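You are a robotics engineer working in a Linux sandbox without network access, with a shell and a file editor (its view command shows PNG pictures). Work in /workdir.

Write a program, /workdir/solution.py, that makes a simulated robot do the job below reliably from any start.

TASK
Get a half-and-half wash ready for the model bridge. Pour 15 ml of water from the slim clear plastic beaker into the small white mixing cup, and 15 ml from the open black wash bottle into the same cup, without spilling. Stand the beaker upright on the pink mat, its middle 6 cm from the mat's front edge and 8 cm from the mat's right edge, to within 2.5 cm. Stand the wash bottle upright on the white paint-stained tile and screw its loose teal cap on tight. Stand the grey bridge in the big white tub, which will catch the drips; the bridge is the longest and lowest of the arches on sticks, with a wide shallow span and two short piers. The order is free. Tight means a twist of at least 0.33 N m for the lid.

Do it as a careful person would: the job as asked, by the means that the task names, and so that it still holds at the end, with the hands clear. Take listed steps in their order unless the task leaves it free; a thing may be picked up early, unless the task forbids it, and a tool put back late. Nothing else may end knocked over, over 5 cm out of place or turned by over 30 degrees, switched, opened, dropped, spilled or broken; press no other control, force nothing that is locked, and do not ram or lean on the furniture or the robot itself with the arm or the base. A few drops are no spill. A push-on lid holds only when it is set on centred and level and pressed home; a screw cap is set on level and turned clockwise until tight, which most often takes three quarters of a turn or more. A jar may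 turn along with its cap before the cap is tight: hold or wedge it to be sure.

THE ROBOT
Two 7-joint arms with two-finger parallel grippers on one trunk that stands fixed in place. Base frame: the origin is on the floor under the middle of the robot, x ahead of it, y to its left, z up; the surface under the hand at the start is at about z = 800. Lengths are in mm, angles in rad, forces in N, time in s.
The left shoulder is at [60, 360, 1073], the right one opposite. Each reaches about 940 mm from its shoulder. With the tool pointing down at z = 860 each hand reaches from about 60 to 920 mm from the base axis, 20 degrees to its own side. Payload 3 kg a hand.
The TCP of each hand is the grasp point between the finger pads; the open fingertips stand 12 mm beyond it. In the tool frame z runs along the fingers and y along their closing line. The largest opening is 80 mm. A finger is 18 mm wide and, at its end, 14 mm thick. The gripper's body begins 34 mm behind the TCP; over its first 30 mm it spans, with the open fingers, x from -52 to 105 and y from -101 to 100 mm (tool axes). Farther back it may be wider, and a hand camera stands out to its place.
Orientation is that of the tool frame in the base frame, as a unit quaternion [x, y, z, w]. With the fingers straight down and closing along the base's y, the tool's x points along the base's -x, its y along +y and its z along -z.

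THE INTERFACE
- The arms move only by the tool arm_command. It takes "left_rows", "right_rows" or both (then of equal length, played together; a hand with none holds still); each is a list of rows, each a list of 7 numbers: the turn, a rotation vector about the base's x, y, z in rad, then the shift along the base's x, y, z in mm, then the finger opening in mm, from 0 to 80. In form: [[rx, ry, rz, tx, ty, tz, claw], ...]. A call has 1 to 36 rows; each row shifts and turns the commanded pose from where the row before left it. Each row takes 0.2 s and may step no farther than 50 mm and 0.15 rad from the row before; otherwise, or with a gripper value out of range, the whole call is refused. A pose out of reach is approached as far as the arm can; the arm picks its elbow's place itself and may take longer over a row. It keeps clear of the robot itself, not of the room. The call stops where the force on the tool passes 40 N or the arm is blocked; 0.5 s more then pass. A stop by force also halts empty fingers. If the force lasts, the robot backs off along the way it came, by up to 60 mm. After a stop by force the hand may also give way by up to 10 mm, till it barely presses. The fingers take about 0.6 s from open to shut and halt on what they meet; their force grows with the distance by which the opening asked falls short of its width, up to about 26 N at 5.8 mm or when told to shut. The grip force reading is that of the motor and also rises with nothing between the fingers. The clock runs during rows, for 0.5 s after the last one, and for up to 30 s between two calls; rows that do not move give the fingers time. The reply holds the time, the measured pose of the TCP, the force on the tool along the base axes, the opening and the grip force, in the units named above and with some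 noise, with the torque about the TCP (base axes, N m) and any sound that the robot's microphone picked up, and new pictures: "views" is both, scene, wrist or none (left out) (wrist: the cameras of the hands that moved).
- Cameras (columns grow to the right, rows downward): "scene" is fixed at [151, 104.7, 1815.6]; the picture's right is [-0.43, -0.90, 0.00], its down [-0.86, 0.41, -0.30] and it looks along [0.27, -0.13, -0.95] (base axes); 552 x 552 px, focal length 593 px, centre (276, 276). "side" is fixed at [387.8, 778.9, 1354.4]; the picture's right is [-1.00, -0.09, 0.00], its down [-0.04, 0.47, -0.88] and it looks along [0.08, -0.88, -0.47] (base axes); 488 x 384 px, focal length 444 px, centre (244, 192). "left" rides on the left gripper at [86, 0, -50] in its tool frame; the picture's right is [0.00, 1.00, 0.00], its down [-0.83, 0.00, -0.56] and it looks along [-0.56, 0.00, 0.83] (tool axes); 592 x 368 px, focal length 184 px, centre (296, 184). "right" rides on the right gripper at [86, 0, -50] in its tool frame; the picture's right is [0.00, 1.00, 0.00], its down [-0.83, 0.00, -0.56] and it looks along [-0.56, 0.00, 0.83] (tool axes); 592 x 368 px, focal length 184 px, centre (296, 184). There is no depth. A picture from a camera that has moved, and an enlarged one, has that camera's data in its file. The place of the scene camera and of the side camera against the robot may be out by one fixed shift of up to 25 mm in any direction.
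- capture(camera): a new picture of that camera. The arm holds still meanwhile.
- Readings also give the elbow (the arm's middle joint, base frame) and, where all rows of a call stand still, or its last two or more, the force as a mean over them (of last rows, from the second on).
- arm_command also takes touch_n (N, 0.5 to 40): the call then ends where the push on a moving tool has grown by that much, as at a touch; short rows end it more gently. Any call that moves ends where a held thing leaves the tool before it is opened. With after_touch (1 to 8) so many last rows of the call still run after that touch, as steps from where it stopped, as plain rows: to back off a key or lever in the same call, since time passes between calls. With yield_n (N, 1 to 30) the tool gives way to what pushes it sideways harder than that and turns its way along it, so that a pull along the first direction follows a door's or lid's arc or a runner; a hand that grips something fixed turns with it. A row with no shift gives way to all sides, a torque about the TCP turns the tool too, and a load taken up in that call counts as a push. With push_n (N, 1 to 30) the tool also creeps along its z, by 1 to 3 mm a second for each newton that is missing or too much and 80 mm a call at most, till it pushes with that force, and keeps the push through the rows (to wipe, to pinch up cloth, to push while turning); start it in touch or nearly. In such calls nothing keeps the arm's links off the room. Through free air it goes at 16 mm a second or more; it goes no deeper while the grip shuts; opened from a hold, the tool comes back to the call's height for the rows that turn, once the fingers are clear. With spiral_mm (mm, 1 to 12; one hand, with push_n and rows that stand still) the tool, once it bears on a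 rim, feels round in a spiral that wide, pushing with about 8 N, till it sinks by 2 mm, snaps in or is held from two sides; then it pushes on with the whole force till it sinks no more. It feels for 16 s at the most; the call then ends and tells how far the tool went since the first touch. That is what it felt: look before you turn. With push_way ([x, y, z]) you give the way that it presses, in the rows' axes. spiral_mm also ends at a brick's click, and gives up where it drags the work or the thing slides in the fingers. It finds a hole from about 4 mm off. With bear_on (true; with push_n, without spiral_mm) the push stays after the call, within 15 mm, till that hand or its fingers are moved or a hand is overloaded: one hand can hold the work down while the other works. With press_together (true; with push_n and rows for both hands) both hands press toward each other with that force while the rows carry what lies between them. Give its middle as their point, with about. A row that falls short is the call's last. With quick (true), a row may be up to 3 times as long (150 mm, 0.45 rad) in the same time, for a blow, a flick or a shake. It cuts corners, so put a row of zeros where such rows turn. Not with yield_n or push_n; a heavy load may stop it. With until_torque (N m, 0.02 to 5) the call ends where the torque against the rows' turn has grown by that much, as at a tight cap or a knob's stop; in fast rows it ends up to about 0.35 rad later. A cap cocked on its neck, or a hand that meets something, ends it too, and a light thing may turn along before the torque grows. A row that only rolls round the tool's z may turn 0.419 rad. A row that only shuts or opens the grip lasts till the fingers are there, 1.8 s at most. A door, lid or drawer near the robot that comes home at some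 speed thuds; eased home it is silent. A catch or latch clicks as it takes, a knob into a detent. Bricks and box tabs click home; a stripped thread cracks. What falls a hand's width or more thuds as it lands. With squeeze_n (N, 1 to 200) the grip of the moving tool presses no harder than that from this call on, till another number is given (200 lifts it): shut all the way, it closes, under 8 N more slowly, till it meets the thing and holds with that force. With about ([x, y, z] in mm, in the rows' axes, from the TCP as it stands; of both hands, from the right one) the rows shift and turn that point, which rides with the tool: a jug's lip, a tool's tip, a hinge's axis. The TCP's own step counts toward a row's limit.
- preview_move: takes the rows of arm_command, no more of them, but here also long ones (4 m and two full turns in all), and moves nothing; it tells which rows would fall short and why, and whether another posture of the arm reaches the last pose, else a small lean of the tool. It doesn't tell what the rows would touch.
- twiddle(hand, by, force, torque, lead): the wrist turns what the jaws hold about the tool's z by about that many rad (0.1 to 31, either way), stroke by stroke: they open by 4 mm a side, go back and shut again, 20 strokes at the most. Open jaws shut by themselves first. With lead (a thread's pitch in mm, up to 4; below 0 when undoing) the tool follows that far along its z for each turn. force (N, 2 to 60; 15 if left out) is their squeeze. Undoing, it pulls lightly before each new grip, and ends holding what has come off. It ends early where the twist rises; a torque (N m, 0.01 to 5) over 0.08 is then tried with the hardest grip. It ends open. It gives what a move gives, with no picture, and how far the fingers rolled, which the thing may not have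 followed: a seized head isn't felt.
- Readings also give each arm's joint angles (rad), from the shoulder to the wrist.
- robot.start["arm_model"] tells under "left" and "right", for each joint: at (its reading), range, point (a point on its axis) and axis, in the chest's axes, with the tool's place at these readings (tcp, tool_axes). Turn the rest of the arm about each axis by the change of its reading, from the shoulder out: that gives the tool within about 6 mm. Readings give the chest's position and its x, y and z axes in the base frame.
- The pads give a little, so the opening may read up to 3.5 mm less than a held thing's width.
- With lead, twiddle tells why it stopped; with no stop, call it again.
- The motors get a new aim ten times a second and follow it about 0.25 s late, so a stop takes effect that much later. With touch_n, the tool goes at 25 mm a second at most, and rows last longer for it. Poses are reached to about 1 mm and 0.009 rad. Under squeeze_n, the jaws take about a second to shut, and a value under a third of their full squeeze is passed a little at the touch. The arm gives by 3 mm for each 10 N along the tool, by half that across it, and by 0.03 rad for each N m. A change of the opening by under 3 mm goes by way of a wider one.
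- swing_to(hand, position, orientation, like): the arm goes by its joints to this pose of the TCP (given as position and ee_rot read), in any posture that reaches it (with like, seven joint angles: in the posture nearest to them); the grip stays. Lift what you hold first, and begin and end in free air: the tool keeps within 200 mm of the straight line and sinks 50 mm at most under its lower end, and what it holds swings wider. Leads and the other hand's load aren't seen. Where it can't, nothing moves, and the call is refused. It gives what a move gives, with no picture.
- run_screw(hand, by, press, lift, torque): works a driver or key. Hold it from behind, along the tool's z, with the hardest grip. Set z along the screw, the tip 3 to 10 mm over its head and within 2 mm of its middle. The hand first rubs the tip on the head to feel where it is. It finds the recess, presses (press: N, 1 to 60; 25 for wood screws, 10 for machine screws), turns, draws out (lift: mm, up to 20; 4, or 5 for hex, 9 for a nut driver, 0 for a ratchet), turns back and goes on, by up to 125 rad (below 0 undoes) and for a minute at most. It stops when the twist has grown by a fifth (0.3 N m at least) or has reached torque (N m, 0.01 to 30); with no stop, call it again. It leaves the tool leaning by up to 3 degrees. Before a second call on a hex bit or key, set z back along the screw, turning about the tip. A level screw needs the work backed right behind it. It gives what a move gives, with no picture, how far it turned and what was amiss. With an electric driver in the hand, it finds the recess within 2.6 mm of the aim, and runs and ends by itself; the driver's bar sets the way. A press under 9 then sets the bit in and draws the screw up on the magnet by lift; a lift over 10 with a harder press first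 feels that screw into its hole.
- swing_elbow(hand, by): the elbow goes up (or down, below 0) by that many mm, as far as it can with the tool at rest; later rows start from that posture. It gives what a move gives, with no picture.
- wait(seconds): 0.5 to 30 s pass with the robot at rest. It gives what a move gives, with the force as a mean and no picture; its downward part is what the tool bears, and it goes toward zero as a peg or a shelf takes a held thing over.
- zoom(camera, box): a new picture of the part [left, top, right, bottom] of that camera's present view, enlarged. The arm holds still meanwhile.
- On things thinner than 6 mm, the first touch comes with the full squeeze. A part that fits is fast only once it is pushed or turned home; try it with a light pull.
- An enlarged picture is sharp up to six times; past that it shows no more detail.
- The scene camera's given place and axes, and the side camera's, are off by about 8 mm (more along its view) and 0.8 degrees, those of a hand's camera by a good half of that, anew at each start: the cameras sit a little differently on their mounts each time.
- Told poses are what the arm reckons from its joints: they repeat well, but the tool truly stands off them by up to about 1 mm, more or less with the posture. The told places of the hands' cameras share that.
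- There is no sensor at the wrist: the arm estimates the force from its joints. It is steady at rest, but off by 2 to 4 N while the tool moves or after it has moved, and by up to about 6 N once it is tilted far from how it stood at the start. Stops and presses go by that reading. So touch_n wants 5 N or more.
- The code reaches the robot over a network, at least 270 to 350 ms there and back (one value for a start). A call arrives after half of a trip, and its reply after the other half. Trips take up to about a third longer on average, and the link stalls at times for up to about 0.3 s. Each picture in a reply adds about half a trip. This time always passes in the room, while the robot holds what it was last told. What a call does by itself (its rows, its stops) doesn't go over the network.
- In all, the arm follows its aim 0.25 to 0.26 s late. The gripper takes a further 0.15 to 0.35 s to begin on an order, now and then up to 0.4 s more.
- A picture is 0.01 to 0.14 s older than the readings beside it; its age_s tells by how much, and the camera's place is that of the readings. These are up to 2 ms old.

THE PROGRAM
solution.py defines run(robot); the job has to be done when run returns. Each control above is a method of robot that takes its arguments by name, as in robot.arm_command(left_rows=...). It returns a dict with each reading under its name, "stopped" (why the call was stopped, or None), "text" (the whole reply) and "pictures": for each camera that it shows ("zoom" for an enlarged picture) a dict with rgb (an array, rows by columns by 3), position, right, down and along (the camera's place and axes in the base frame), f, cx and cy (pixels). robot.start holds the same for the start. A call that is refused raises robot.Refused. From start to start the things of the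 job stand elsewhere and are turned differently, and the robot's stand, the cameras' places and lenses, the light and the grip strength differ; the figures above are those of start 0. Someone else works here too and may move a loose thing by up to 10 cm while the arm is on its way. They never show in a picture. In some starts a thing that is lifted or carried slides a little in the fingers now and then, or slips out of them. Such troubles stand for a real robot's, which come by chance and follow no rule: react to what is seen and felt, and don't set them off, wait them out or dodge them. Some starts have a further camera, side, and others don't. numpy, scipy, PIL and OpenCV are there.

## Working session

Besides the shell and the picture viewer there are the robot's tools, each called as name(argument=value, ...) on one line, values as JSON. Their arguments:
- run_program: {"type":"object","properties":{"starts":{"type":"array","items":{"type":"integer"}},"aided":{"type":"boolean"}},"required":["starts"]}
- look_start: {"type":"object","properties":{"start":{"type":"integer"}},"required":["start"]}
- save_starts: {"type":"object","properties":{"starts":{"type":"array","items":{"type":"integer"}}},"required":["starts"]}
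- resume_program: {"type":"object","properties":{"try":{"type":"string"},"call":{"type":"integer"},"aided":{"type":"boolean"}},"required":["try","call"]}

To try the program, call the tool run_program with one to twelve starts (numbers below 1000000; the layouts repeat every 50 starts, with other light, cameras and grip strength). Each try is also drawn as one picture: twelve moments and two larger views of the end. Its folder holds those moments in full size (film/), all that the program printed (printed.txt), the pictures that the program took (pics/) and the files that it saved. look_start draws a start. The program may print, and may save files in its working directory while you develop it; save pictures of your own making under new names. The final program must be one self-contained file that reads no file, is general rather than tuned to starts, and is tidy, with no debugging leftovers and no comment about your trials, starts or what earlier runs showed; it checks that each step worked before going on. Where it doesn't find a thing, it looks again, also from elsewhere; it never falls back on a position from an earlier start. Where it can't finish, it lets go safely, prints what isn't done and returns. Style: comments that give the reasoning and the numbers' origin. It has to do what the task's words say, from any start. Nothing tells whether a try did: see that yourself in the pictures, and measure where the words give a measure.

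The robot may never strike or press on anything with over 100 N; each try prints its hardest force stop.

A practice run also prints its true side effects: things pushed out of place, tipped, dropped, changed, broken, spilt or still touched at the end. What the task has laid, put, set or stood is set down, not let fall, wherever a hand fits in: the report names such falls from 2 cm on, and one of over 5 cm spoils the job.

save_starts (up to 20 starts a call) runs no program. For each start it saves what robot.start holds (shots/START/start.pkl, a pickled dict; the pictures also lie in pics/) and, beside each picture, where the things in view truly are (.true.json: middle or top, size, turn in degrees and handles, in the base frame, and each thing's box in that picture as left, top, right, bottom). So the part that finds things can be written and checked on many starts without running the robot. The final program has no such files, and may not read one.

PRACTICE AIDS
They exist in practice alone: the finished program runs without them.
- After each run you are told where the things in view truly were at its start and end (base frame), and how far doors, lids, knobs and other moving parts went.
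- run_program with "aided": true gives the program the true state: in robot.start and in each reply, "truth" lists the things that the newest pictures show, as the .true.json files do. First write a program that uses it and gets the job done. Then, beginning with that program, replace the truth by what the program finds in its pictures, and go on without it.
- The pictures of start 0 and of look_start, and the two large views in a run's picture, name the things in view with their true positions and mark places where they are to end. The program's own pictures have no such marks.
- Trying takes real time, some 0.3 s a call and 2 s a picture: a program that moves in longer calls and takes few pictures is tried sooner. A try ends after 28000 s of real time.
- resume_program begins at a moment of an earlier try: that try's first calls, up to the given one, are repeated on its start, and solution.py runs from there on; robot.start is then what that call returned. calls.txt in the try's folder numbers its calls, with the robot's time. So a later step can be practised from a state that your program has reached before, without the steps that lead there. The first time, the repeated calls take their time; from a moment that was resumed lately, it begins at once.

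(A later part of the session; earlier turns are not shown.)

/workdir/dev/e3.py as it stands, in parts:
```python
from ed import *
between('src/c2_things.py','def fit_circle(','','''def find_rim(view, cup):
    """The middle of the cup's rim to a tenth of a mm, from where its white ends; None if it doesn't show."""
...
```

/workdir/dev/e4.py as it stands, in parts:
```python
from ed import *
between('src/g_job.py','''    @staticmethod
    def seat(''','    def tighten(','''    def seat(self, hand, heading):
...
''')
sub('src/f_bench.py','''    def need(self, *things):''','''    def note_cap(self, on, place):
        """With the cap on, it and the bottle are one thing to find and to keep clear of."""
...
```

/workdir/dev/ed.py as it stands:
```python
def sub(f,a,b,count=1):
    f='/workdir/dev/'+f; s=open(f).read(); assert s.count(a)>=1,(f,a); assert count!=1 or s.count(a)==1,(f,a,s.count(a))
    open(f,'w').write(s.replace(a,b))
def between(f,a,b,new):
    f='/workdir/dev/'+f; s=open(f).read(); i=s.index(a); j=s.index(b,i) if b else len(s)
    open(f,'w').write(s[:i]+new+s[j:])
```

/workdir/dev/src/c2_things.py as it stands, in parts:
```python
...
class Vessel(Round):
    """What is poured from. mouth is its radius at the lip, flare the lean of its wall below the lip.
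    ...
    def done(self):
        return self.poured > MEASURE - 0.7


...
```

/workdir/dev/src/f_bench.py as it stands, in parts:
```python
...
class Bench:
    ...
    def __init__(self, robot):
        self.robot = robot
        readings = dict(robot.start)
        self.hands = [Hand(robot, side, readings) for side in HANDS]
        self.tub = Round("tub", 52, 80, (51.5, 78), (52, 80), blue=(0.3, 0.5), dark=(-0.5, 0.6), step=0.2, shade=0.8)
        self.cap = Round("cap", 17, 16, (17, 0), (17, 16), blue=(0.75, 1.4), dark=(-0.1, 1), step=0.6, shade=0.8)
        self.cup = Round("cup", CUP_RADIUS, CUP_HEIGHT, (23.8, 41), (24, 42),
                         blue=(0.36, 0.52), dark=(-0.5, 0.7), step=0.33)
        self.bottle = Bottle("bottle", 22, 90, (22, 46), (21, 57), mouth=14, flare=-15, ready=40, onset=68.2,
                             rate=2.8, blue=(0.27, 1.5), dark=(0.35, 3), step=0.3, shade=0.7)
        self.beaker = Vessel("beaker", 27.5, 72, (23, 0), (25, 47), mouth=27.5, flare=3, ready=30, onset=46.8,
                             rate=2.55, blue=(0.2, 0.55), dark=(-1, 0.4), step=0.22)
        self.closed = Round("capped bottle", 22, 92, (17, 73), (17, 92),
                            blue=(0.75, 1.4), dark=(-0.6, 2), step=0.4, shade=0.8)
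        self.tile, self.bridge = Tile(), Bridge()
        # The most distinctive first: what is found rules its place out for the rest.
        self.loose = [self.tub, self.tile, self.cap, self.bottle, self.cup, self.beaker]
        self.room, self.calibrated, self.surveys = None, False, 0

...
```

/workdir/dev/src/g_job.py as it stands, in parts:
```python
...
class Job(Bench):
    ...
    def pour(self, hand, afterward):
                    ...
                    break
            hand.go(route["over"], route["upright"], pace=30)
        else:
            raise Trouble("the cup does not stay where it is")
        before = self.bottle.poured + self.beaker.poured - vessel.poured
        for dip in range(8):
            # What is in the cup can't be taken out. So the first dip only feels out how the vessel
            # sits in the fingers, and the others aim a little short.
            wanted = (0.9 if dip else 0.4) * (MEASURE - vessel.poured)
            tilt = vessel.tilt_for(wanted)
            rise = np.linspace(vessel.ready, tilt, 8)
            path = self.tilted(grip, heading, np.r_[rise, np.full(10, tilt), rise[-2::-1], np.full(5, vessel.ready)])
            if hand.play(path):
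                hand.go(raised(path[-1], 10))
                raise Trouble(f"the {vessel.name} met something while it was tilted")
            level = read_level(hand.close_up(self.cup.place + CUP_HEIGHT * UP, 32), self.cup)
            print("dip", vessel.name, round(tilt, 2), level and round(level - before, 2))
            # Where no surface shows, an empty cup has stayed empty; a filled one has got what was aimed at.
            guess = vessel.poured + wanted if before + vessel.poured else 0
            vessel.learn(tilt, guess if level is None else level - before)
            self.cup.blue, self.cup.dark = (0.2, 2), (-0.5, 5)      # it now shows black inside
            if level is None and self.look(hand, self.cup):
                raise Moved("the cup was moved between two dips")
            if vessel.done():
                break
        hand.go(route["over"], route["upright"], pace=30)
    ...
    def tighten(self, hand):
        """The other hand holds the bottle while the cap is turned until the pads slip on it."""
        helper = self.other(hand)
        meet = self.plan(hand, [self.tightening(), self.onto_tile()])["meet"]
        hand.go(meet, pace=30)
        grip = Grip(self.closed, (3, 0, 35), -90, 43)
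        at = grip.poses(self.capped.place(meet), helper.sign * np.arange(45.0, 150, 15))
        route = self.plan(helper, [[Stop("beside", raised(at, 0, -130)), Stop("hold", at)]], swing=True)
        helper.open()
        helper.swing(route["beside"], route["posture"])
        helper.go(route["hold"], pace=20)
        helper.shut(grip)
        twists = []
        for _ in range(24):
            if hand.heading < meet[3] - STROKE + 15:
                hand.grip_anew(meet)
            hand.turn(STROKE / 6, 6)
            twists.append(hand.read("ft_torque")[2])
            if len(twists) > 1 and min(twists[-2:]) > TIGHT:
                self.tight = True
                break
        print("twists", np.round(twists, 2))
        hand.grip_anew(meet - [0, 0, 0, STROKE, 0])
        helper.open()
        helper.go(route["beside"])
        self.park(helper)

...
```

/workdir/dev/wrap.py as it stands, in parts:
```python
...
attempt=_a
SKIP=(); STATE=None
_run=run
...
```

```bash
cd /workdir/dev && python3 - <<'EOF'
from ed import *
sub('src/f_bench.py','onset=68.2,\n                             rate=2.8,','onset=66.6,\n                             rate=2.3,')
sub('src/f_bench.py','onset=46.8,\n                             rate=2.55,','onset=46.1,\n                             rate=2.2,')
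sub('src/c2_things.py','MEASURE - 0.7','MEASURE - 1')
sub('src/g_job.py','(0.9 if dip else 0.4)','(0.95 if dip else 0.4)')
sub('src/g_job.py','''            print("dip", vessel.name, round(tilt, 2), level and round(level - before, 2))\n''','')
sub('src/g_job.py','''        print("twists", np.round(twists, 2))\n''','')
sub('wrap.py','SKIP=(); STATE=None','''_learn=Vessel.learn
def _l(self,tilt,poured): print('%s %.1f:%.1f'%(self.name[:2],tilt,poured),end=' | '); _learn(self,tilt,poured)
Vessel.learn=_l
_rl=read_level
def read_level(v,c):
    r=_rl(v,c)
    if r is None: print('NONE',end=' ')
    return r
SKIP=(); STATE=None''')
EOF
python3 build.py wrap.py
```

```text
1601 lines
```

run_program(starts=[169,170,171,173,174,175,176,177,178,179], aided=true)

```text
start 169: the program ran to its end; ended at 412 s after 174 calls; force stops 0; side effects: none; picture: runs/021_start169/film.png
truly, at the start (base frame, mm): water beaker middle [346.0, -550.0, 836.0], turned 179.0 degrees; mixing cup middle [276.0, -268.0, 821.0], turned -120.0 degrees; craft mat middle [800.0, -30.0, 792.0], turned -90.0 degrees; wash bottle middle [435.0, 43.0, 845.0], turned 174.0 degrees; palette tile middle [325.0, -133.0, 803.0], turned -60.0 degrees; low model bridge arch middle [771.0, 109.0, 810.0], turned -104.0 degrees; slop tub middle [429.0, 341.0, 840.0], turned -138.0 degrees; booth fan switch middle [706.0, 92.0, 1181.0], turned to -24.0 degrees (shut -24.0, open 24.0); booth light switch middle [720.0, 38.0, 1181.0], turned to 24.0 degrees (shut -24.0, open 24.0); lid middle [320.0, 120.0, 808.0], turned -90.0 degrees; left-hand brick wing wall middle [732.0, 273.0, 811.0], turned -121.0 degrees; left-hand stone wing wall middle [687.0, 335.0, 811.0], turned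 -85.0 degrees; left-hand brick wing wall middle [595.0, -224.0, 806.0], turned -87.0 degrees; airbrush trigger middle [617.0, 500.0, 893.0], slid to -0.0 (shut 0.0, open 4.0); right-hand stone wing wall middle [595.0, -82.0, 806.0], turned -88.0 degrees; right-hand brick wing wall middle [590.0, -155.0, 806.0], turned -93.0 degrees
truly, at the end (base frame, mm): water beaker middle [559.0, -419.0, 838.0], turned -1.0 degrees; mixing cup middle [276.0, -268.0, 821.0], turned -120.0 degrees; craft mat middle [800.0, -30.0, 792.0], turned -90.0 degrees; wash bottle middle [315.0, -140.0, 852.0], turned 1.0 degrees; palette tile middle [325.0, -133.0, 803.0], turned -60.0 degrees; low model bridge arch middle [445.0, 306.0, 860.0], turned 60.0 degrees; slop tub middle [432.0, 343.0, 840.0], turned -137.0 degrees; small spray bottle middle [570.0, 800.0, 912.0], turned 180.0 degrees; sponge middle [545.0, 600.0, 816.0]
truly, parts that move: booth fan switch turns from -24 (shut) to 24 (open) degrees: -24 at the start, -24 to -24 on the way, -24 at the end; booth light switch turns from -24 (shut) to 24 (open) degrees: 24 at the start, 24 to 24 on the way, 24 at the end; airbrush trigger slides from 0 (shut) to 4 (open) mm: -0 at the start, -0 to -0 on the way, -0 at the end; small spray bottle trigger turns from 0 (shut) to 20 (open) degrees: -0 at the start, -0 to -0 on the way, -0 at the end; shaker cup slides from 0 (shut) to 4 (open) mm: -0 at the start, -0 to -0 on the way, -0 at the end; compressor switch turns from -24 (shut) to 24 (open) degrees: -24 at the start, -24 to -24 on the way, -24 at the end
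bo 71.7:6.3 | bo 75.5:14.2 | be 51.4:3.7 | be 57.2:13.8 | be 56.0:14.3 |

start 170: the program ran to its end; ended at 414 s after 173 calls; force stops 0; side effects: none; picture: runs/021_start170/film.png
truly, at the start (base frame, mm): water beaker middle [550.0, -268.0, 836.0], turned 74.0 degrees; mixing cup middle [455.0, -257.0, 821.0], turned 90.0 degrees; craft mat middle [900.0, 70.0, 792.0], turned -90.0 degrees; wash bottle middle [540.0, -123.0, 845.0], turned 140.0 degrees; palette tile middle [432.0, 0.0, 803.0], turned 92.0 degrees; low model bridge arch middle [872.0, 209.0, 810.0], turned -104.0 degrees; slop tub middle [527.0, 409.0, 840.0], turned 108.0 degrees; booth fan switch middle [806.0, 192.0, 1181.0], turned to -24.0 degrees (shut -24.0, open 24.0); booth light switch middle [820.0, 138.0, 1181.0], turned to 24.0 degrees (shut -24.0, open 24.0); right-hand stone wing wall middle [695.0, 18.0, 806.0], turned -88.0 degrees; flat paintbrush middle [755.0, -290.0, 806.0], turned 86.0 degrees; right-hand brick wing wall middle [690.0, -55.0, 806.0], turned -93.0 degrees; lid middle [420.0, 220.0, 808.0], turned -90.0 degrees; left-hand brick wing wall middle [832.0, 373.0, 811.0], turned -121.0 degrees; left-hand stone wing wall middle [839.0, 23.0, 806.0], turned -94.0 degrees; left-hand brick wing wall middle [695.0, -124.0, 806.0], turned -87.0 degrees
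truly, at the end (base frame, mm): water beaker middle [660.0, -319.0, 838.0], turned 33.0 degrees; mixing cup middle [455.0, -257.0, 821.0], turned 90.0 degrees; craft mat middle [900.0, 70.0, 792.0], turned -90.0 degrees; wash bottle middle [419.0, 17.0, 852.0], turned 68.0 degrees; palette tile middle [432.0, 0.0, 803.0], turned 92.0 degrees; low model bridge arch middle [564.0, 394.0, 860.0], turned 105.0 degrees; slop tub middle [527.0, 413.0, 840.0], turned 110.0 degrees
truly, parts that move: booth fan switch turns from -24 (shut) to 24 (open) degrees: -24 at the start, -24 to -24 on the way, -24 at the end; booth light switch turns from -24 (shut) to 24 (open) degrees: 24 at the start, 24 to 24 on the way, 24 at the end; airbrush trigger slides from 0 (shut) to 4 (open) mm: -0 at the start, -0 to -0 on the way, -0 at the end; top bench drawer unit drawer slides from 0 (shut) to 475 (open) mm: 0 at the start, 0 to 0 on the way, 0 at the end
bo 71.7:5.7 | bo 75.9:14.8 | be 51.4:6.7 | be 55.1:12.5 | be 55.5:13.4 | be 56.5:15.2 |

start 171: the program ran to its end; ended at 393 s after 171 calls; force stops 0; side effects: none; picture: runs/021_start171/film.png
truly, at the start (base frame, mm): water beaker middle [505.0, -286.0, 836.0], turned 101.0 degrees; mixing cup middle [420.0, -295.0, 821.0], turned 179.0 degrees; craft mat middle [850.0, -30.0, 792.0], turned -90.0 degrees; wash bottle middle [341.0, -164.0, 845.0], turned -51.0 degrees; palette tile middle [484.0, 135.0, 803.0], turned -83.0 degrees; low model bridge arch middle [821.0, 109.0, 810.0], turned -104.0 degrees; slop tub middle [439.0, 301.0, 840.0], turned 99.0 degrees; lid middle [370.0, 120.0, 808.0], turned -90.0 degrees; flat paintbrush middle [705.0, -390.0, 806.0], turned 86.0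 degrees; left-hand brick wing wall middle [645.0, -224.0, 806.0], turned -87.0 degrees; right-hand brick wing wall middle [640.0, -154.0, 806.0], turned -93.0 degrees; mixing cup middle [760.0, -440.0, 823.0], turned -70.0 degrees; booth fan switch middle [756.0, 92.0, 1181.0], turned to -24.0 degrees (shut -24.0, open 24.0); booth light switch middle [770.0, 38.0, 1181.0], turned to 24.0 degrees (shut -24.0, open 24.0)
truly, at the end (base frame, mm): water beaker middle [610.0, -417.0, 838.0], turned 27.0 degrees; mixing cup middle [420.0, -295.0, 821.0], turned 179.0 degrees; craft mat middle [850.0, -30.0, 792.0], turned -90.0 degrees; wash bottle middle [482.0, 135.0, 852.0], turned -121.0 degrees; palette tile middle [484.0, 135.0, 803.0], turned -83.0 degrees; low model bridge arch middle [463.0, 271.0, 860.0], turned 76.0 degrees; slop tub middle [440.0, 304.0, 840.0], turned 100.0 degrees
truly, parts that move: booth fan switch turns from -24 (shut) to 24 (open) degrees: -24 at the start, -24 to -24 on the way, -24 at the end; booth light switch turns from -24 (shut) to 24 (open) degrees: 24 at the start, 24 to 24 on the way, 24 at the end; airbrush trigger slides from 0 (shut) to 4 (open) mm: -0 at the start, -0 to -0 on the way, -0 at the end; small spray bottle trigger turns from 0 (shut) to 20 (open) degrees: -0 at the start, -0 to -0 on the way, -0 at the end
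bo 71.7:6.4 | bo 75.4:14.5 | be 51.4:4.3 | be 56.8:13.3 | be 56.2:13.0 | be 58.5:17.1 |

start 173: the program ran to its end; ended at 404 s after 174 calls; force stops 0; side effects: none; picture: runs/021_start173/film.png
truly, at the start (base frame, mm): water beaker middle [352.0, -256.0, 836.0], turned -28.0 degrees; mixing cup middle [444.0, -118.0, 821.0], turned 45.0 degrees; craft mat middle [800.0, 20.0, 792.0], turned -90.0 degrees; wash bottle middle [408.0, 119.0, 845.0], turned 86.0 degrees; palette tile middle [316.0, -48.0, 803.0], turned -40.0 degrees; low model bridge arch middle [771.0, 159.0, 810.0], turned -104.0 degrees; slop tub middle [411.0, 345.0, 840.0], turned -80.0 degrees; booth fan switch middle [706.0, 142.0, 1181.0], turned to -24.0 degrees (shut -24.0, open 24.0); booth light switch middle [720.0, 88.0, 1181.0], turned to 24.0 degrees (shut -24.0, open 24.0); left-hand brick wing wall middle [732.0, 323.0, 811.0], turned -121.0 degrees; left-hand stone wing wall middle [687.0, 385.0, 811.0], turned -85.0 degrees; lid middle [320.0, 170.0, 808.0], turned -90.0 degrees; airbrush middle [623.0, 550.0, 842.0], turned -90.0 degrees; brick tunnel portal middle [816.0, 362.0, 817.0], turned -63.0 degrees; stone tunnel portal middle [878.0, 255.0, 833.0], turned -92.0 degrees; right-hand stone wing wall middle [595.0, -32.0, 806.0], turned -88.0 degrees
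truly, at the end (base frame, mm): water beaker middle [562.0, -371.0, 838.0], turned -133.0 degrees; mixing cup middle [444.0, -118.0, 821.0], turned 45.0 degrees; craft mat middle [800.0, 20.0, 792.0], turned -90.0 degrees; wash bottle middle [318.0, -50.0, 852.0], turned -45.0 degrees; palette tile middle [316.0, -48.0, 803.0], turned -40.0 degrees; low model bridge arch middle [422.0, 303.0, 860.0], turned 57.0 degrees; slop tub middle [411.0, 345.0, 840.0], turned -80.0 degrees; sponge middle [545.0, 650.0, 816.0]; small spray bottle middle [570.0, 850.0, 912.0], turned 180.0 degrees
truly, parts that move: booth fan switch turns from -24 (shut) to 24 (open) degrees: -24 at the start, -24 to -24 on the way, -24 at the end; booth light switch turns from -24 (shut) to 24 (open) degrees: 24 at the start, 24 to 24 on the way, 24 at the end; airbrush trigger slides from 0 (shut) to 4 (open) mm: -0 at the start, -0 to -0 on the way, -0 at the end
bo 71.7:5.9 | bo 75.8:13.2 | bo 75.4:15.4 | be 51.4:6.3 | be 55.4:11.6 | be 56.5:14.6 |

start 174: the program ran to its end; ended at 566 s after 239 calls; force stops 0; side effects: none; picture: runs/021_start174/film.png
truly, at the start (base frame, mm): water beaker middle [427.0, -159.0, 836.0], turned -6.0 degrees; mixing cup middle [425.0, -33.0, 821.0], turned -152.0 degrees; craft mat middle [850.0, 20.0, 792.0], turned -90.0 degrees; wash bottle middle [348.0, 33.0, 845.0], turned -106.0 degrees; palette tile middle [471.0, 125.0, 803.0], turned -79.0 degrees; low model bridge arch middle [821.0, 159.0, 810.0], turned -104.0 degrees; slop tub middle [477.0, 392.0, 840.0], turned -145.0 degrees; booth fan switch middle [756.0, 142.0, 1181.0], turned to -24.0 degrees (shut -24.0, open 24.0); booth light switch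 middle [770.0, 88.0, 1181.0], turned to 24.0 degrees (shut -24.0, open 24.0); left-hand brick wing wall middle [645.0, -174.0, 806.0], turned -87.0 degrees; right-hand brick wing wall middle [640.0, -105.0, 806.0], turned -93.0 degrees; lid middle [370.0, 170.0, 808.0], turned -90.0 degrees; right-hand stone wing wall middle [645.0, -32.0, 806.0], turned -88.0 degrees; airbrush trigger middle [667.0, 550.0, 893.0], slid to -0.0 (shut 0.0, open 4.0); flat paintbrush middle [705.0, -340.0, 806.0], turned 86.0 degrees; left-hand stone wing wall middle [737.0, 385.0, 811.0], turned -85.0 degrees
truly, at the end (base frame, mm): water beaker middle [609.0, -370.0, 838.0], turned -126.0 degrees; mixing cup middle [425.0, -33.0, 821.0], turned -152.0 degrees; craft mat middle [850.0, 20.0, 792.0], turned -90.0 degrees; wash bottle middle [471.0, 125.0, 852.0], turned -134.0 degrees; palette tile middle [471.0, 125.0, 803.0], turned -79.0 degrees; low model bridge arch middle [515.0, 372.0, 860.0], turned 105.0 degrees; slop tub middle [477.0, 392.0, 840.0], turned -145.0 degrees; sponge middle [595.0, 650.0, 816.0]
truly, parts that move: booth fan switch turns from -24 (shut) to 24 (open) degrees: -24 at the start, -24 to -24 on the way, -24 at the end; booth light switch turns from -24 (shut) to 24 (open) degrees: 24 at the start, 24 to 24 on the way, 24 at the end; airbrush trigger slides from 0 (shut) to 4 (open) mm: -0 at the start, -0 to -0 on the way, -0 at the end; small spray bottle trigger turns from 0 (shut) to 20 (open) degrees: -0 at the start, -0 to -0 on the way, -0 at the end
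Trouble: it found no way there; nothing moved
Trouble: it found no way there; nothing moved
Trouble: it found no way there; nothing moved
bo 71.7:6.8 | bo 75.2:13.0 | bo 75.1:14.4 | be 51.4:4.9 | be 56.4:13.4 | be 55.8:14.1 |

start 175: the program ran to its end; ended at 538 s after 217 calls; force stops 0; side effects: wash pot tipped; picture: runs/021_start175/film.png
truly, at the start (base frame, mm): water beaker middle [476.0, -136.0, 836.0], turned -32.0 degrees; mixing cup middle [397.0, -230.0, 821.0], turned 28.0 degrees; craft mat middle [900.0, 70.0, 792.0], turned -90.0 degrees; wash bottle middle [459.0, -2.0, 845.0], turned -131.0 degrees; palette tile middle [472.0, 131.0, 803.0], turned -175.0 degrees; low model bridge arch middle [872.0, 209.0, 810.0], turned -104.0 degrees; slop tub middle [398.0, 362.0, 840.0], turned -161.0 degrees; booth fan switch middle [806.0, 192.0, 1181.0], turned to -24.0 degrees (shut -24.0, open 24.0); booth light switch middle [820.0, 138.0, 1181.0], turned to 24.0 degrees (shut -24.0, open 24.0); lid middle [420.0, 220.0, 808.0], turned -90.0 degrees; flat paintbrush middle [755.0, -290.0, 806.0], turned 86.0 degrees; left-hand brick wing wall middle [695.0, -124.0, 806.0], turned -87.0 degrees; mixing cup middle [810.0, -340.0, 823.0], turned -70.0 degrees; right-hand brick wing wall middle [690.0, -55.0, 806.0], turned -93.0 degrees; left-hand brick wing wall middle [842.0, -138.0, 806.0], turned -92.0 degrees; right-hand stone wing wall middle [695.0, 18.0, 806.0], turned -88.0 degrees
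truly, at the end (base frame, mm): water beaker middle [660.0, -319.0, 838.0], turned 164.0 degrees; mixing cup middle [397.0, -230.0, 821.0], turned 28.0 degrees; craft mat middle [900.0, 70.0, 792.0], turned -90.0 degrees; wash bottle middle [464.0, 12.0, 822.0], turned 125.0 degrees; palette tile middle [472.0, 131.0, 803.0], turned -175.0 degrees; low model bridge arch middle [376.0, 332.0, 860.0], turned 1.0 degrees; slop tub middle [402.0, 361.0, 840.0], turned -159.0 degrees
truly, parts that move: booth fan switch turns from -24 (shut) to 24 (open) degrees: -24 at the start, -24 to -24 on the way, -24 at the end; booth light switch turns from -24 (shut) to 24 (open) degrees: 24 at the start, 24 to 24 on the way, 24 at the end; airbrush trigger slides from 0 (shut) to 4 (open) mm: -0 at the start, -0 to -0 on the way, -0 at the end; shaker cup slides from 0 (shut) to 4 (open) mm: -0 at the start, -0 to -0 on the way, -0 at the end; small spray bottle trigger turns from 0 (shut) to 20 (open) degrees: -0 at the start, -0 to -0 on the way, -0 at the end
bo 71.7:6.8 | bo 75.2:13.0 | bo 75.1:13.8 | bo 75.9:15.0 | be 51.4:4.5 | be 56.7:14.0 | be 55.4:14.0 | be 57.1:15.0 | Trouble: the capped bottle is not between the fingers
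Trouble: something was moved while a hand reached for the capped bottle
Trouble: there is no room to handle the capped bottle
Trouble: the capped bottle is not in sight
Not done: cap the bottle and stand it on the tile

start 176: the program ran to its end; ended at 413 s after 173 calls; force stops 0; side effects: none; picture: runs/021_start176/film.png
truly, at the start (base frame, mm): water beaker middle [424.0, -229.0, 836.0], turned 56.0 degrees; mixing cup middle [398.0, -4.0, 821.0], turned -147.0 degrees; craft mat middle [850.0, 70.0, 792.0], turned -90.0 degrees; wash bottle middle [527.0, -111.0, 845.0], turned 42.0 degrees; palette tile middle [496.0, 177.0, 805.0], turned -122.0 degrees; low model bridge arch middle [822.0, 209.0, 810.0], turned -104.0 degrees; slop tub middle [391.0, 443.0, 840.0], turned 139.0 degrees; booth fan switch middle [756.0, 192.0, 1181.0], turned to -24.0 degrees (shut -24.0, open 24.0); booth light switch middle [770.0, 138.0, 1181.0], turned to 24.0 degrees (shut -24.0, open 24.0); lid middle [370.0, 220.0, 808.0], turned -90.0 degrees; left-hand brick wing wall middle [645.0, -124.0, 806.0], turned -87.0 degrees; flat paintbrush middle [705.0, -290.0, 806.0], turned 86.0 degrees; right-hand brick wing wall middle [640.0, -55.0, 806.0], turned -93.0 degrees; right-hand stone wing wall middle [645.0, 18.0, 806.0], turned -88.0 degrees; mixing cup middle [760.0, -340.0, 823.0], turned -70.0 degrees
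truly, at the end (base frame, mm): water beaker middle [609.0, -318.0, 838.0], turned 132.0 degrees; mixing cup middle [398.0, -4.0, 821.0], turned -147.0 degrees; craft mat middle [850.0, 70.0, 792.0], turned -90.0 degrees; wash bottle middle [497.0, 177.0, 853.0], turned -180.0 degrees; palette tile middle [496.0, 177.0, 805.0], turned -122.0 degrees; low model bridge arch middle [383.0, 400.0, 860.0], turned 31.0 degrees; slop tub middle [391.0, 443.0, 840.0], turned 139.0 degrees; sponge middle [595.0, 700.0, 816.0]
truly, parts that move: booth fan switch turns from -24 (shut) to 24 (open) degrees: -24 at the start, -24 to -24 on the way, -24 at the end; booth light switch turns from -24 (shut) to 24 (open) degrees: 24 at the start, 24 to 24 on the way, 24 at the end; airbrush trigger slides from 0 (shut) to 4 (open) mm: -0 at the start, -0 to -0 on the way, -0 at the end; small spray bottle trigger turns from 0 (shut) to 20 (open) degrees: -0 at the start, -0 to -0 on the way, -0 at the end
bo 71.7:6.8 | bo 75.2:13.0 | bo 75.1:14.4 | be 51.4:5.5 | be 55.9:11.9 | be 56.6:14.4 |

start 177: the program ran to its end; ended at 542 s after 225 calls; force stops 0; side effects: none; picture: runs/021_start177/film.png
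truly, at the start (base frame, mm): water beaker middle [499.0, -345.0, 836.0], turned -55.0 degrees; mixing cup middle [377.0, -362.0, 821.0], turned 3.0 degrees; craft mat middle [850.0, 20.0, 792.0], turned -90.0 degrees; wash bottle middle [453.0, -97.0, 845.0], turned 5.0 degrees; palette tile middle [369.0, 11.0, 803.0], turned -18.0 degrees; low model bridge arch middle [821.0, 159.0, 810.0], turned -104.0 degrees; slop tub middle [448.0, 367.0, 840.0], turned 159.0 degrees; booth fan switch middle [756.0, 142.0, 1181.0], turned to -24.0 degrees (shut -24.0, open 24.0); booth light switch middle [770.0, 88.0, 1181.0], turned to 24.0 degrees (shut -24.0, open 24.0); flat paintbrush middle [705.0, -340.0, 806.0], turned 86.0 degrees; left-hand brick wing wall middle [645.0, -174.0, 806.0], turned -87.0 degrees; mixing cup middle [760.0, -390.0, 823.0], turned -70.0 degrees; right-hand brick wing wall middle [640.0, -104.0, 806.0], turned -93.0 degrees; left-hand brick wing wall middle [792.0, -188.0, 806.0], turned -92.0 degrees; lid middle [370.0, 170.0, 808.0], turned -90.0 degrees; right-hand stone wing wall middle [645.0, -32.0, 806.0], turned -88.0 degrees
truly, at the end (base frame, mm): water beaker middle [610.0, -370.0, 838.0], turned 23.0 degrees; mixing cup middle [377.0, -362.0, 821.0], turned 3.0 degrees; craft mat middle [850.0, 20.0, 792.0], turned -90.0 degrees; wash bottle middle [373.0, 8.0, 852.0], turned -102.0 degrees; palette tile middle [369.0, 11.0, 803.0], turned -18.0 degrees; low model bridge arch middle [471.0, 327.0, 860.0], turned 73.0 degrees; slop tub middle [448.0, 367.0, 840.0], turned 159.0 degrees; sponge middle [595.0, 650.0, 816.0]
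truly, parts that move: booth fan switch turns from -24 (shut) to 24 (open) degrees: -24 at the start, -24 to -24 on the way, -24 at the end; booth light switch turns from -24 (shut) to 24 (open) degrees: 24 at the start, 24 to 24 on the way, 24 at the end; airbrush trigger slides from 0 (shut) to 4 (open) mm: -0 at the start, -0 to -0 on the way, -0 at the end; small spray bottle trigger turns from 0 (shut) to 20 (open) degrees: -0 at the start, -0 to -0 on the way, -0 at the end
bo 71.7:6.3 | bo 75.5:13.4 | bo 75.0:14.8 | be 51.4:3.8 | be 57.1:13.7 | be 56.1:16.4 | Trouble: the bridge is not between the fingers

start 178: the program ran to its end; ended at 545 s after 228 calls; force stops 0; side effects: wash pot tipped; picture: runs/021_start178/film.png
truly, at the start (base frame, mm): water beaker middle [440.0, -275.0, 836.0], turned -10.0 degrees; mixing cup middle [344.0, -297.0, 821.0], turned -53.0 degrees; craft mat middle [850.0, 20.0, 792.0], turned -90.0 degrees; wash bottle middle [513.0, -164.0, 845.0], turned -80.0 degrees; palette tile middle [379.0, -94.0, 803.0], turned 174.0 degrees; low model bridge arch middle [821.0, 159.0, 810.0], turned -104.0 degrees; slop tub middle [433.0, 351.0, 840.0], turned 104.0 degrees; booth fan switch middle [756.0, 142.0, 1181.0], turned to -24.0 degrees (shut -24.0, open 24.0); booth light switch middle [770.0, 88.0, 1181.0], turned to 24.0 degrees (shut -24.0, open 24.0); left-hand brick wing wall middle [645.0, -174.0, 806.0], turned -87.0 degrees; flat paintbrush middle [705.0, -340.0, 806.0], turned 86.0 degrees; right-hand brick wing wall middle [640.0, -105.0, 806.0], turned -93.0 degrees; mixing cup middle [760.0, -390.0, 823.0], turned -70.0 degrees; lid middle [370.0, 170.0, 808.0], turned -90.0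 degrees; right-hand stone wing wall middle [645.0, -32.0, 806.0], turned -88.0 degrees; left-hand brick wing wall middle [782.0, 323.0, 811.0], turned -121.0 degrees
truly, at the end (base frame, mm): water beaker middle [611.0, -371.0, 838.0], turned 65.0 degrees; mixing cup middle [344.0, -297.0, 821.0], turned -53.0 degrees; craft mat middle [850.0, 20.0, 792.0], turned -90.0 degrees; wash bottle middle [352.0, 105.0, 822.0], turned 41.0 degrees; palette tile middle [379.0, -94.0, 803.0], turned 174.0 degrees; low model bridge arch middle [446.0, 310.0, 860.0], turned 60.0 degrees; slop tub middle [433.0, 351.0, 840.0], turned 105.0 degrees; sponge middle [595.0, 650.0, 816.0]
truly, parts that move: booth fan switch turns from -24 (shut) to 24 (open) degrees: -24 at the start, -24 to -24 on the way, -24 at the end; booth light switch turns from -24 (shut) to 24 (open) degrees: 24 at the start, 24 to 24 on the way, 24 at the end; airbrush trigger slides from 0 (shut) to 4 (open) mm: -0 at the start, -0 to -0 on the way, -0 at the end
bo 71.7:6.8 | bo 75.2:13.2 | bo 74.9:14.3 | be 51.4:5.2 | be 56.2:12.7 | be 56.1:15.2 | Trouble: the capped bottle is not between the fingers
Trouble: the capped bottle is not in sight
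Trouble: the capped bottle is not in sight
Trouble: the capped bottle is not in sight
Not done: cap the bottle and stand it on the tile

start 179: the program ran to its end; ended at 401 s after 166 calls; force stops 0; side effects: none; picture: runs/021_start179/film.png
truly, at the start (base frame, mm): water beaker middle [507.0, -407.0, 836.0], turned -159.0 degrees; mixing cup middle [412.0, -192.0, 821.0], turned 18.0 degrees; craft mat middle [850.0, 70.0, 792.0], turned -90.0 degrees; wash bottle middle [517.0, 121.0, 845.0], turned -100.0 degrees; palette tile middle [356.0, 93.0, 803.0], turned 40.0 degrees; low model bridge arch middle [822.0, 209.0, 810.0], turned -104.0 degrees; slop tub middle [392.0, 379.0, 840.0], turned -99.0 degrees; booth fan switch middle [756.0, 192.0, 1181.0], turned to -24.0 degrees (shut -24.0, open 24.0); booth light switch middle [770.0, 138.0, 1181.0], turned to 24.0 degrees (shut -24.0, open 24.0); lid middle [370.0, 220.0, 808.0], turned -90.0 degrees; airbrush trigger middle [667.0, 600.0, 893.0], slid to -0.0 (shut 0.0, open 4.0); left-hand stone wing wall middle [737.0, 435.0, 811.0], turned -85.0 degrees; left-hand brick wing wall middle [782.0, 373.0, 811.0], turned -121.0 degrees; airbrush middle [673.0, 600.0, 842.0], turned -90.0 degrees; left-hand brick wing wall middle [645.0, -124.0, 806.0], turned -87.0 degrees; flat paintbrush middle [705.0, -290.0, 806.0], turned 86.0 degrees
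truly, at the end (base frame, mm): water beaker middle [609.0, -320.0, 838.0], turned 125.0 degrees; mixing cup middle [412.0, -192.0, 821.0], turned 18.0 degrees; craft mat middle [850.0, 70.0, 792.0], turned -90.0 degrees; wash bottle middle [354.0, 93.0, 852.0], turned 88.0 degrees; palette tile middle [356.0, 93.0, 803.0], turned 40.0 degrees; low model bridge arch middle [360.0, 345.0, 860.0], turned 0.0 degrees; slop tub middle [392.0, 379.0, 840.0], turned -99.0 degrees
truly, parts that move: booth fan switch turns from -24 (shut) to 24 (open) degrees: -24 at the start, -24 to -24 on the way, -24 at the end; booth light switch turns from -24 (shut) to 24 (open) degrees: 24 at the start, 24 to 24 on the way, 24 at the end; airbrush trigger slides from 0 (shut) to 4 (open) mm: -0 at the start, -0 to -0 on the way, -0 at the end; top bench drawer unit drawer slides from 0 (shut) to 475 (open) mm: 0 at the start, 0 to 0 on the way, 0 at the end
bo 71.7:6.1 | bo 75.6:14.6 | be 51.4:4.0 | be 57.0:15.0 |
```

```bash
cd /workdir/dev; wc -l src/*; ls ../runs | tail -15; cat lg.sh; cat wrap.py
```

```text
   78 src/a_head.py
  134 src/b_view.py
  125 src/c2_things.py
  117 src/c_things.py
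  223 src/d_plan.py
  157 src/e_hand.py
  279 src/f_bench.py
  389 src/g_job.py
 1502 total
018_start155
019_start155
020_start156
020_start164
020_start165
021_start169
021_start170
021_start171
021_start173
021_start174
021_start175
021_start176
021_start177
021_start178
021_start179
#!/bin/bash
# lg.sh run from to [width]
awk -v a=$2 -v b=$3 '$1+0>0{n=$1+0} n>=a&&n<=b' /workdir/runs/$1/log.txt | sed -e "s/ q \[[^]]*\]//" -e 's/ T [^g]*g / g /' | cut -c1-${4:-170}


# ---- development wrapper
import pickle as _pk, time as _time, sys as _sys
np.set_printoptions(precision=1, suppress=True, linewidth=200)
_NAMES={'slop tub':'tub','palette tile':'tile','wash bottle':'bottle','mixing cup':'cup','water beaker':'beaker','lid':'cap','low model bridge arch':'bridge'}
_MID={'bottle':(0,0,45),'capped bottle':(0,0,45),'beaker':(0,0,36),'cap':(0,0,8),'bridge':(37,-31,3)}
class _Rec:
    def __init__(s, r):
        s._r=r; s.Refused=r.Refused; s.start=dict(r.start); s.n=0; s.truth={}; s.job=None; s.log=open('log.txt','w')
        if STATE: s.start['arm_model']=STATE['model']; s.n=STATE['n']
        s.upd(s.start)
    def upd(s,r):
        t=r.get('truth') or []
        if isinstance(t,dict): t=t.get('things',[])
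        s.new={x['name']:x for x in t if not (x['name']=='mixing cup' and x['centre'][2]>822 and x['centre'][0]>640)}
        s.chg=[n for n,x in s.new.items() if n in _NAMES and (n not in s.truth or norm(np.array(x['centre'])-s.truth[n]['centre'])>1.5 or x.get('tilt')!=s.truth[n].get('tilt'))]
        s.truth.update(s.new)
    def __getattr__(s,name):
        f=getattr(s._r,name)
        def call(**kw):
            fr=_sys._getframe(1); st=[]
            while fr and fr.f_code.co_name not in('attempt','run'): st.append(fr.f_code.co_name); fr=fr.f_back
            r=f(**kw); s.n+=1; s.upd(r); J=s.job
            h=kw.get('hand') or kw.get('camera') or ('left' if 'left_rows' in kw else 'right'); H=J.hands[h=='right']
            o=[s.n,'/'.join([x for x in st[::-1] if x not in('play','command','view')][-3:]),h[0],r.get('time') or '']
            if h+'_position' in r and name not in('capture','zoom'):
                o+=[r[h+'_position'],'q',np.round(r[h+'_joint angles'],2).tolist(),'F',r[h+'_force'],'T',r['left_ft_torque'][2],r['right_ft_torque'][2],'g',r[h+'_finger_gap'],r[h+'_grip_force'],(r['stopped'] or '').replace('the force on the tool changed by as much as was asked','touch').split('; the commanded')[0]]
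                o+=[l for l in r['text'].split('\n') if 'sound' in l or 'hear' in l]
            for c,P in (r.get('pictures') or {}).items():
                _pk.dump(dict(P,truth=dict(s.truth),new=list(s.new),side=h,mount=H.mount,wood=H.wood,where=st[::-1],state={k:v for k,v in H.readings.items() if k not in('pictures','arm_model','truth')},
                    known={t.name:(t.place,t.yaw) for t in J.loose+[J.bridge]},corner=J.room and J.room.corner,grip=H.grip and (H.grip.thing.name,H.grip.point,H.grip.pitch,H.grip.turn,H.grip.load)),open('p%03d.pkl'%s.n,'wb'))
                for n,x in s.new.items():
                    if H.grip and _NAMES.get(n)==H.grip.thing.name.split()[-1]:
                        p=H.pose(); g=H.grip
                        o+=['HELD',aim(g.turn,g.pitch)@((x['centre']-p[:3])@H.axes()-g.in_tool(np.array(_MID[g.thing.name]))),'tilt %s/%.0f'%(x.get('tilt'),g.pitch-p[4])]
                        if n in s.chg: s.chg.remove(n)
            o+=['%s%s%s/%s'%(_NAMES[n].upper(),np.int32(s.new[n]['centre']),s.new[n].get('yaw'),s.new[n].get('tilt')) for n in s.chg]
            print(*o,file=s.log,flush=True)
            return r
        return call
_init=Job.__init__
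def _i(self,robot):
    robot.job=self; _init(self,robot)
    if STATE:
        for n,v in STATE['things'].items(): vars(getattr(self,n)).update({k:v[k] for k in('place','yaw','seen','poured','stood') if k in v})
        if self.bottle.poured: self.cup.blue,self.cup.dark=STATE['things']['cup']['blue'],STATE['things']['cup']['dark']
        every=self.loose+[self.closed,self.bridge]
        self.loose=[t for n in STATE['loose'] for t in every if t.name==n]; self.tight=STATE['tight']
        self.room=Room(STATE['corner'],every); self.calibrated=True; self.surveys=1
        for h,v in zip(self.hands,STATE['hands']): vars(h).update(v)
Job.__init__=_i
_search=Thing.search
def _s(self,views,places):
    p,y,m=_search(self,views,places); t=[x for n,x in _R.truth.items() if _NAMES.get(n)==self.name.split()[-1]]
    print('    search',self.name,len(views),len(places),p,'%.0f %.2f'%(y,m),'err',(p-t[0]['centre'])[:2] if t and p is not None else '',file=_R.log,flush=True); return p,y,m
Thing.search=_s
_plan=Planner.plan
def _p(self,groups,swing=False):
    t=_time.process_time(); c,r=_plan(self,groups,swing)
    print('    plan',self.hand.side,[g[0].name for g in groups],'%.0f %.1fs'%(c,_time.process_time()-t),r and [r[g[0].name][3:].round().tolist() for g in groups],file=_R.log,flush=True); return c,r
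Planner.plan=_p
def _save(job):
    _pk.dump(dict(n=_R.n,things={n:vars(getattr(job,n)) for n in [*_NAMES.values(),'closed']},loose=[t.name for t in job.loose],corner=job.room and job.room.corner,tight=job.tight,model=_R.start['arm_model'],
        hands=[dict(mount=h.mount,wood=h.wood,heading=h.heading,opening=h.opening) for h in job.hands]),open('state%03d.pkl'%_R.n,'wb'))
_survey=Job.survey
def survey(job):
    _survey(job); _save(job)
    if job.surveys==1: _side(job,[job.beaker],'0')
Job.survey=survey
def _side(job,things,tag):
    P=_R.start.get('pictures',{}).get('side')
    for t in things if P else ():
        if t.place is None: continue
        d=np.array([P[k] for k in('right','down','along')])@(t.place+t.height/2*UP-P['position'])
        u=np.array([P['cx'],P['cy']])+P['f']*d[:2]/d[2]
        try: Z=_R._r.zoom(camera='side',box=[int(u[0]-40),int(u[1]-40),int(u[0]+40),int(u[1]+40)])['pictures']['zoom']
        except _R.Refused: continue
        _R.n+=1; _pk.dump(dict(Z,place=t.place),open('z_%s%s.pkl'%(t.name,tag),'wb'))
_attempt=attempt
def _a(job,step):
    if step.__name__ in SKIP: return True
    r=_attempt(job,step)
    if step.__name__=='pour_water': _side(job,[job.beaker],'1')
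    _save(job); print('--',step.__name__,_R.n,job.hands[0].readings['time'],file=_R.log); return r
attempt=_a
_learn=Vessel.learn
def _l(self,tilt,poured): print('%s %.1f:%.1f'%(self.name[:2],tilt,poured),end=' | '); _learn(self,tilt,poured)
Vessel.learn=_l
_rl=read_level
def read_level(v,c):
    r=_rl(v,c)
    if r is None: print('NONE',end=' ')
    return r
SKIP=(); STATE=None
_run=run
def run(robot):
    global _R
    _R=_Rec(robot); _run(_R)
```

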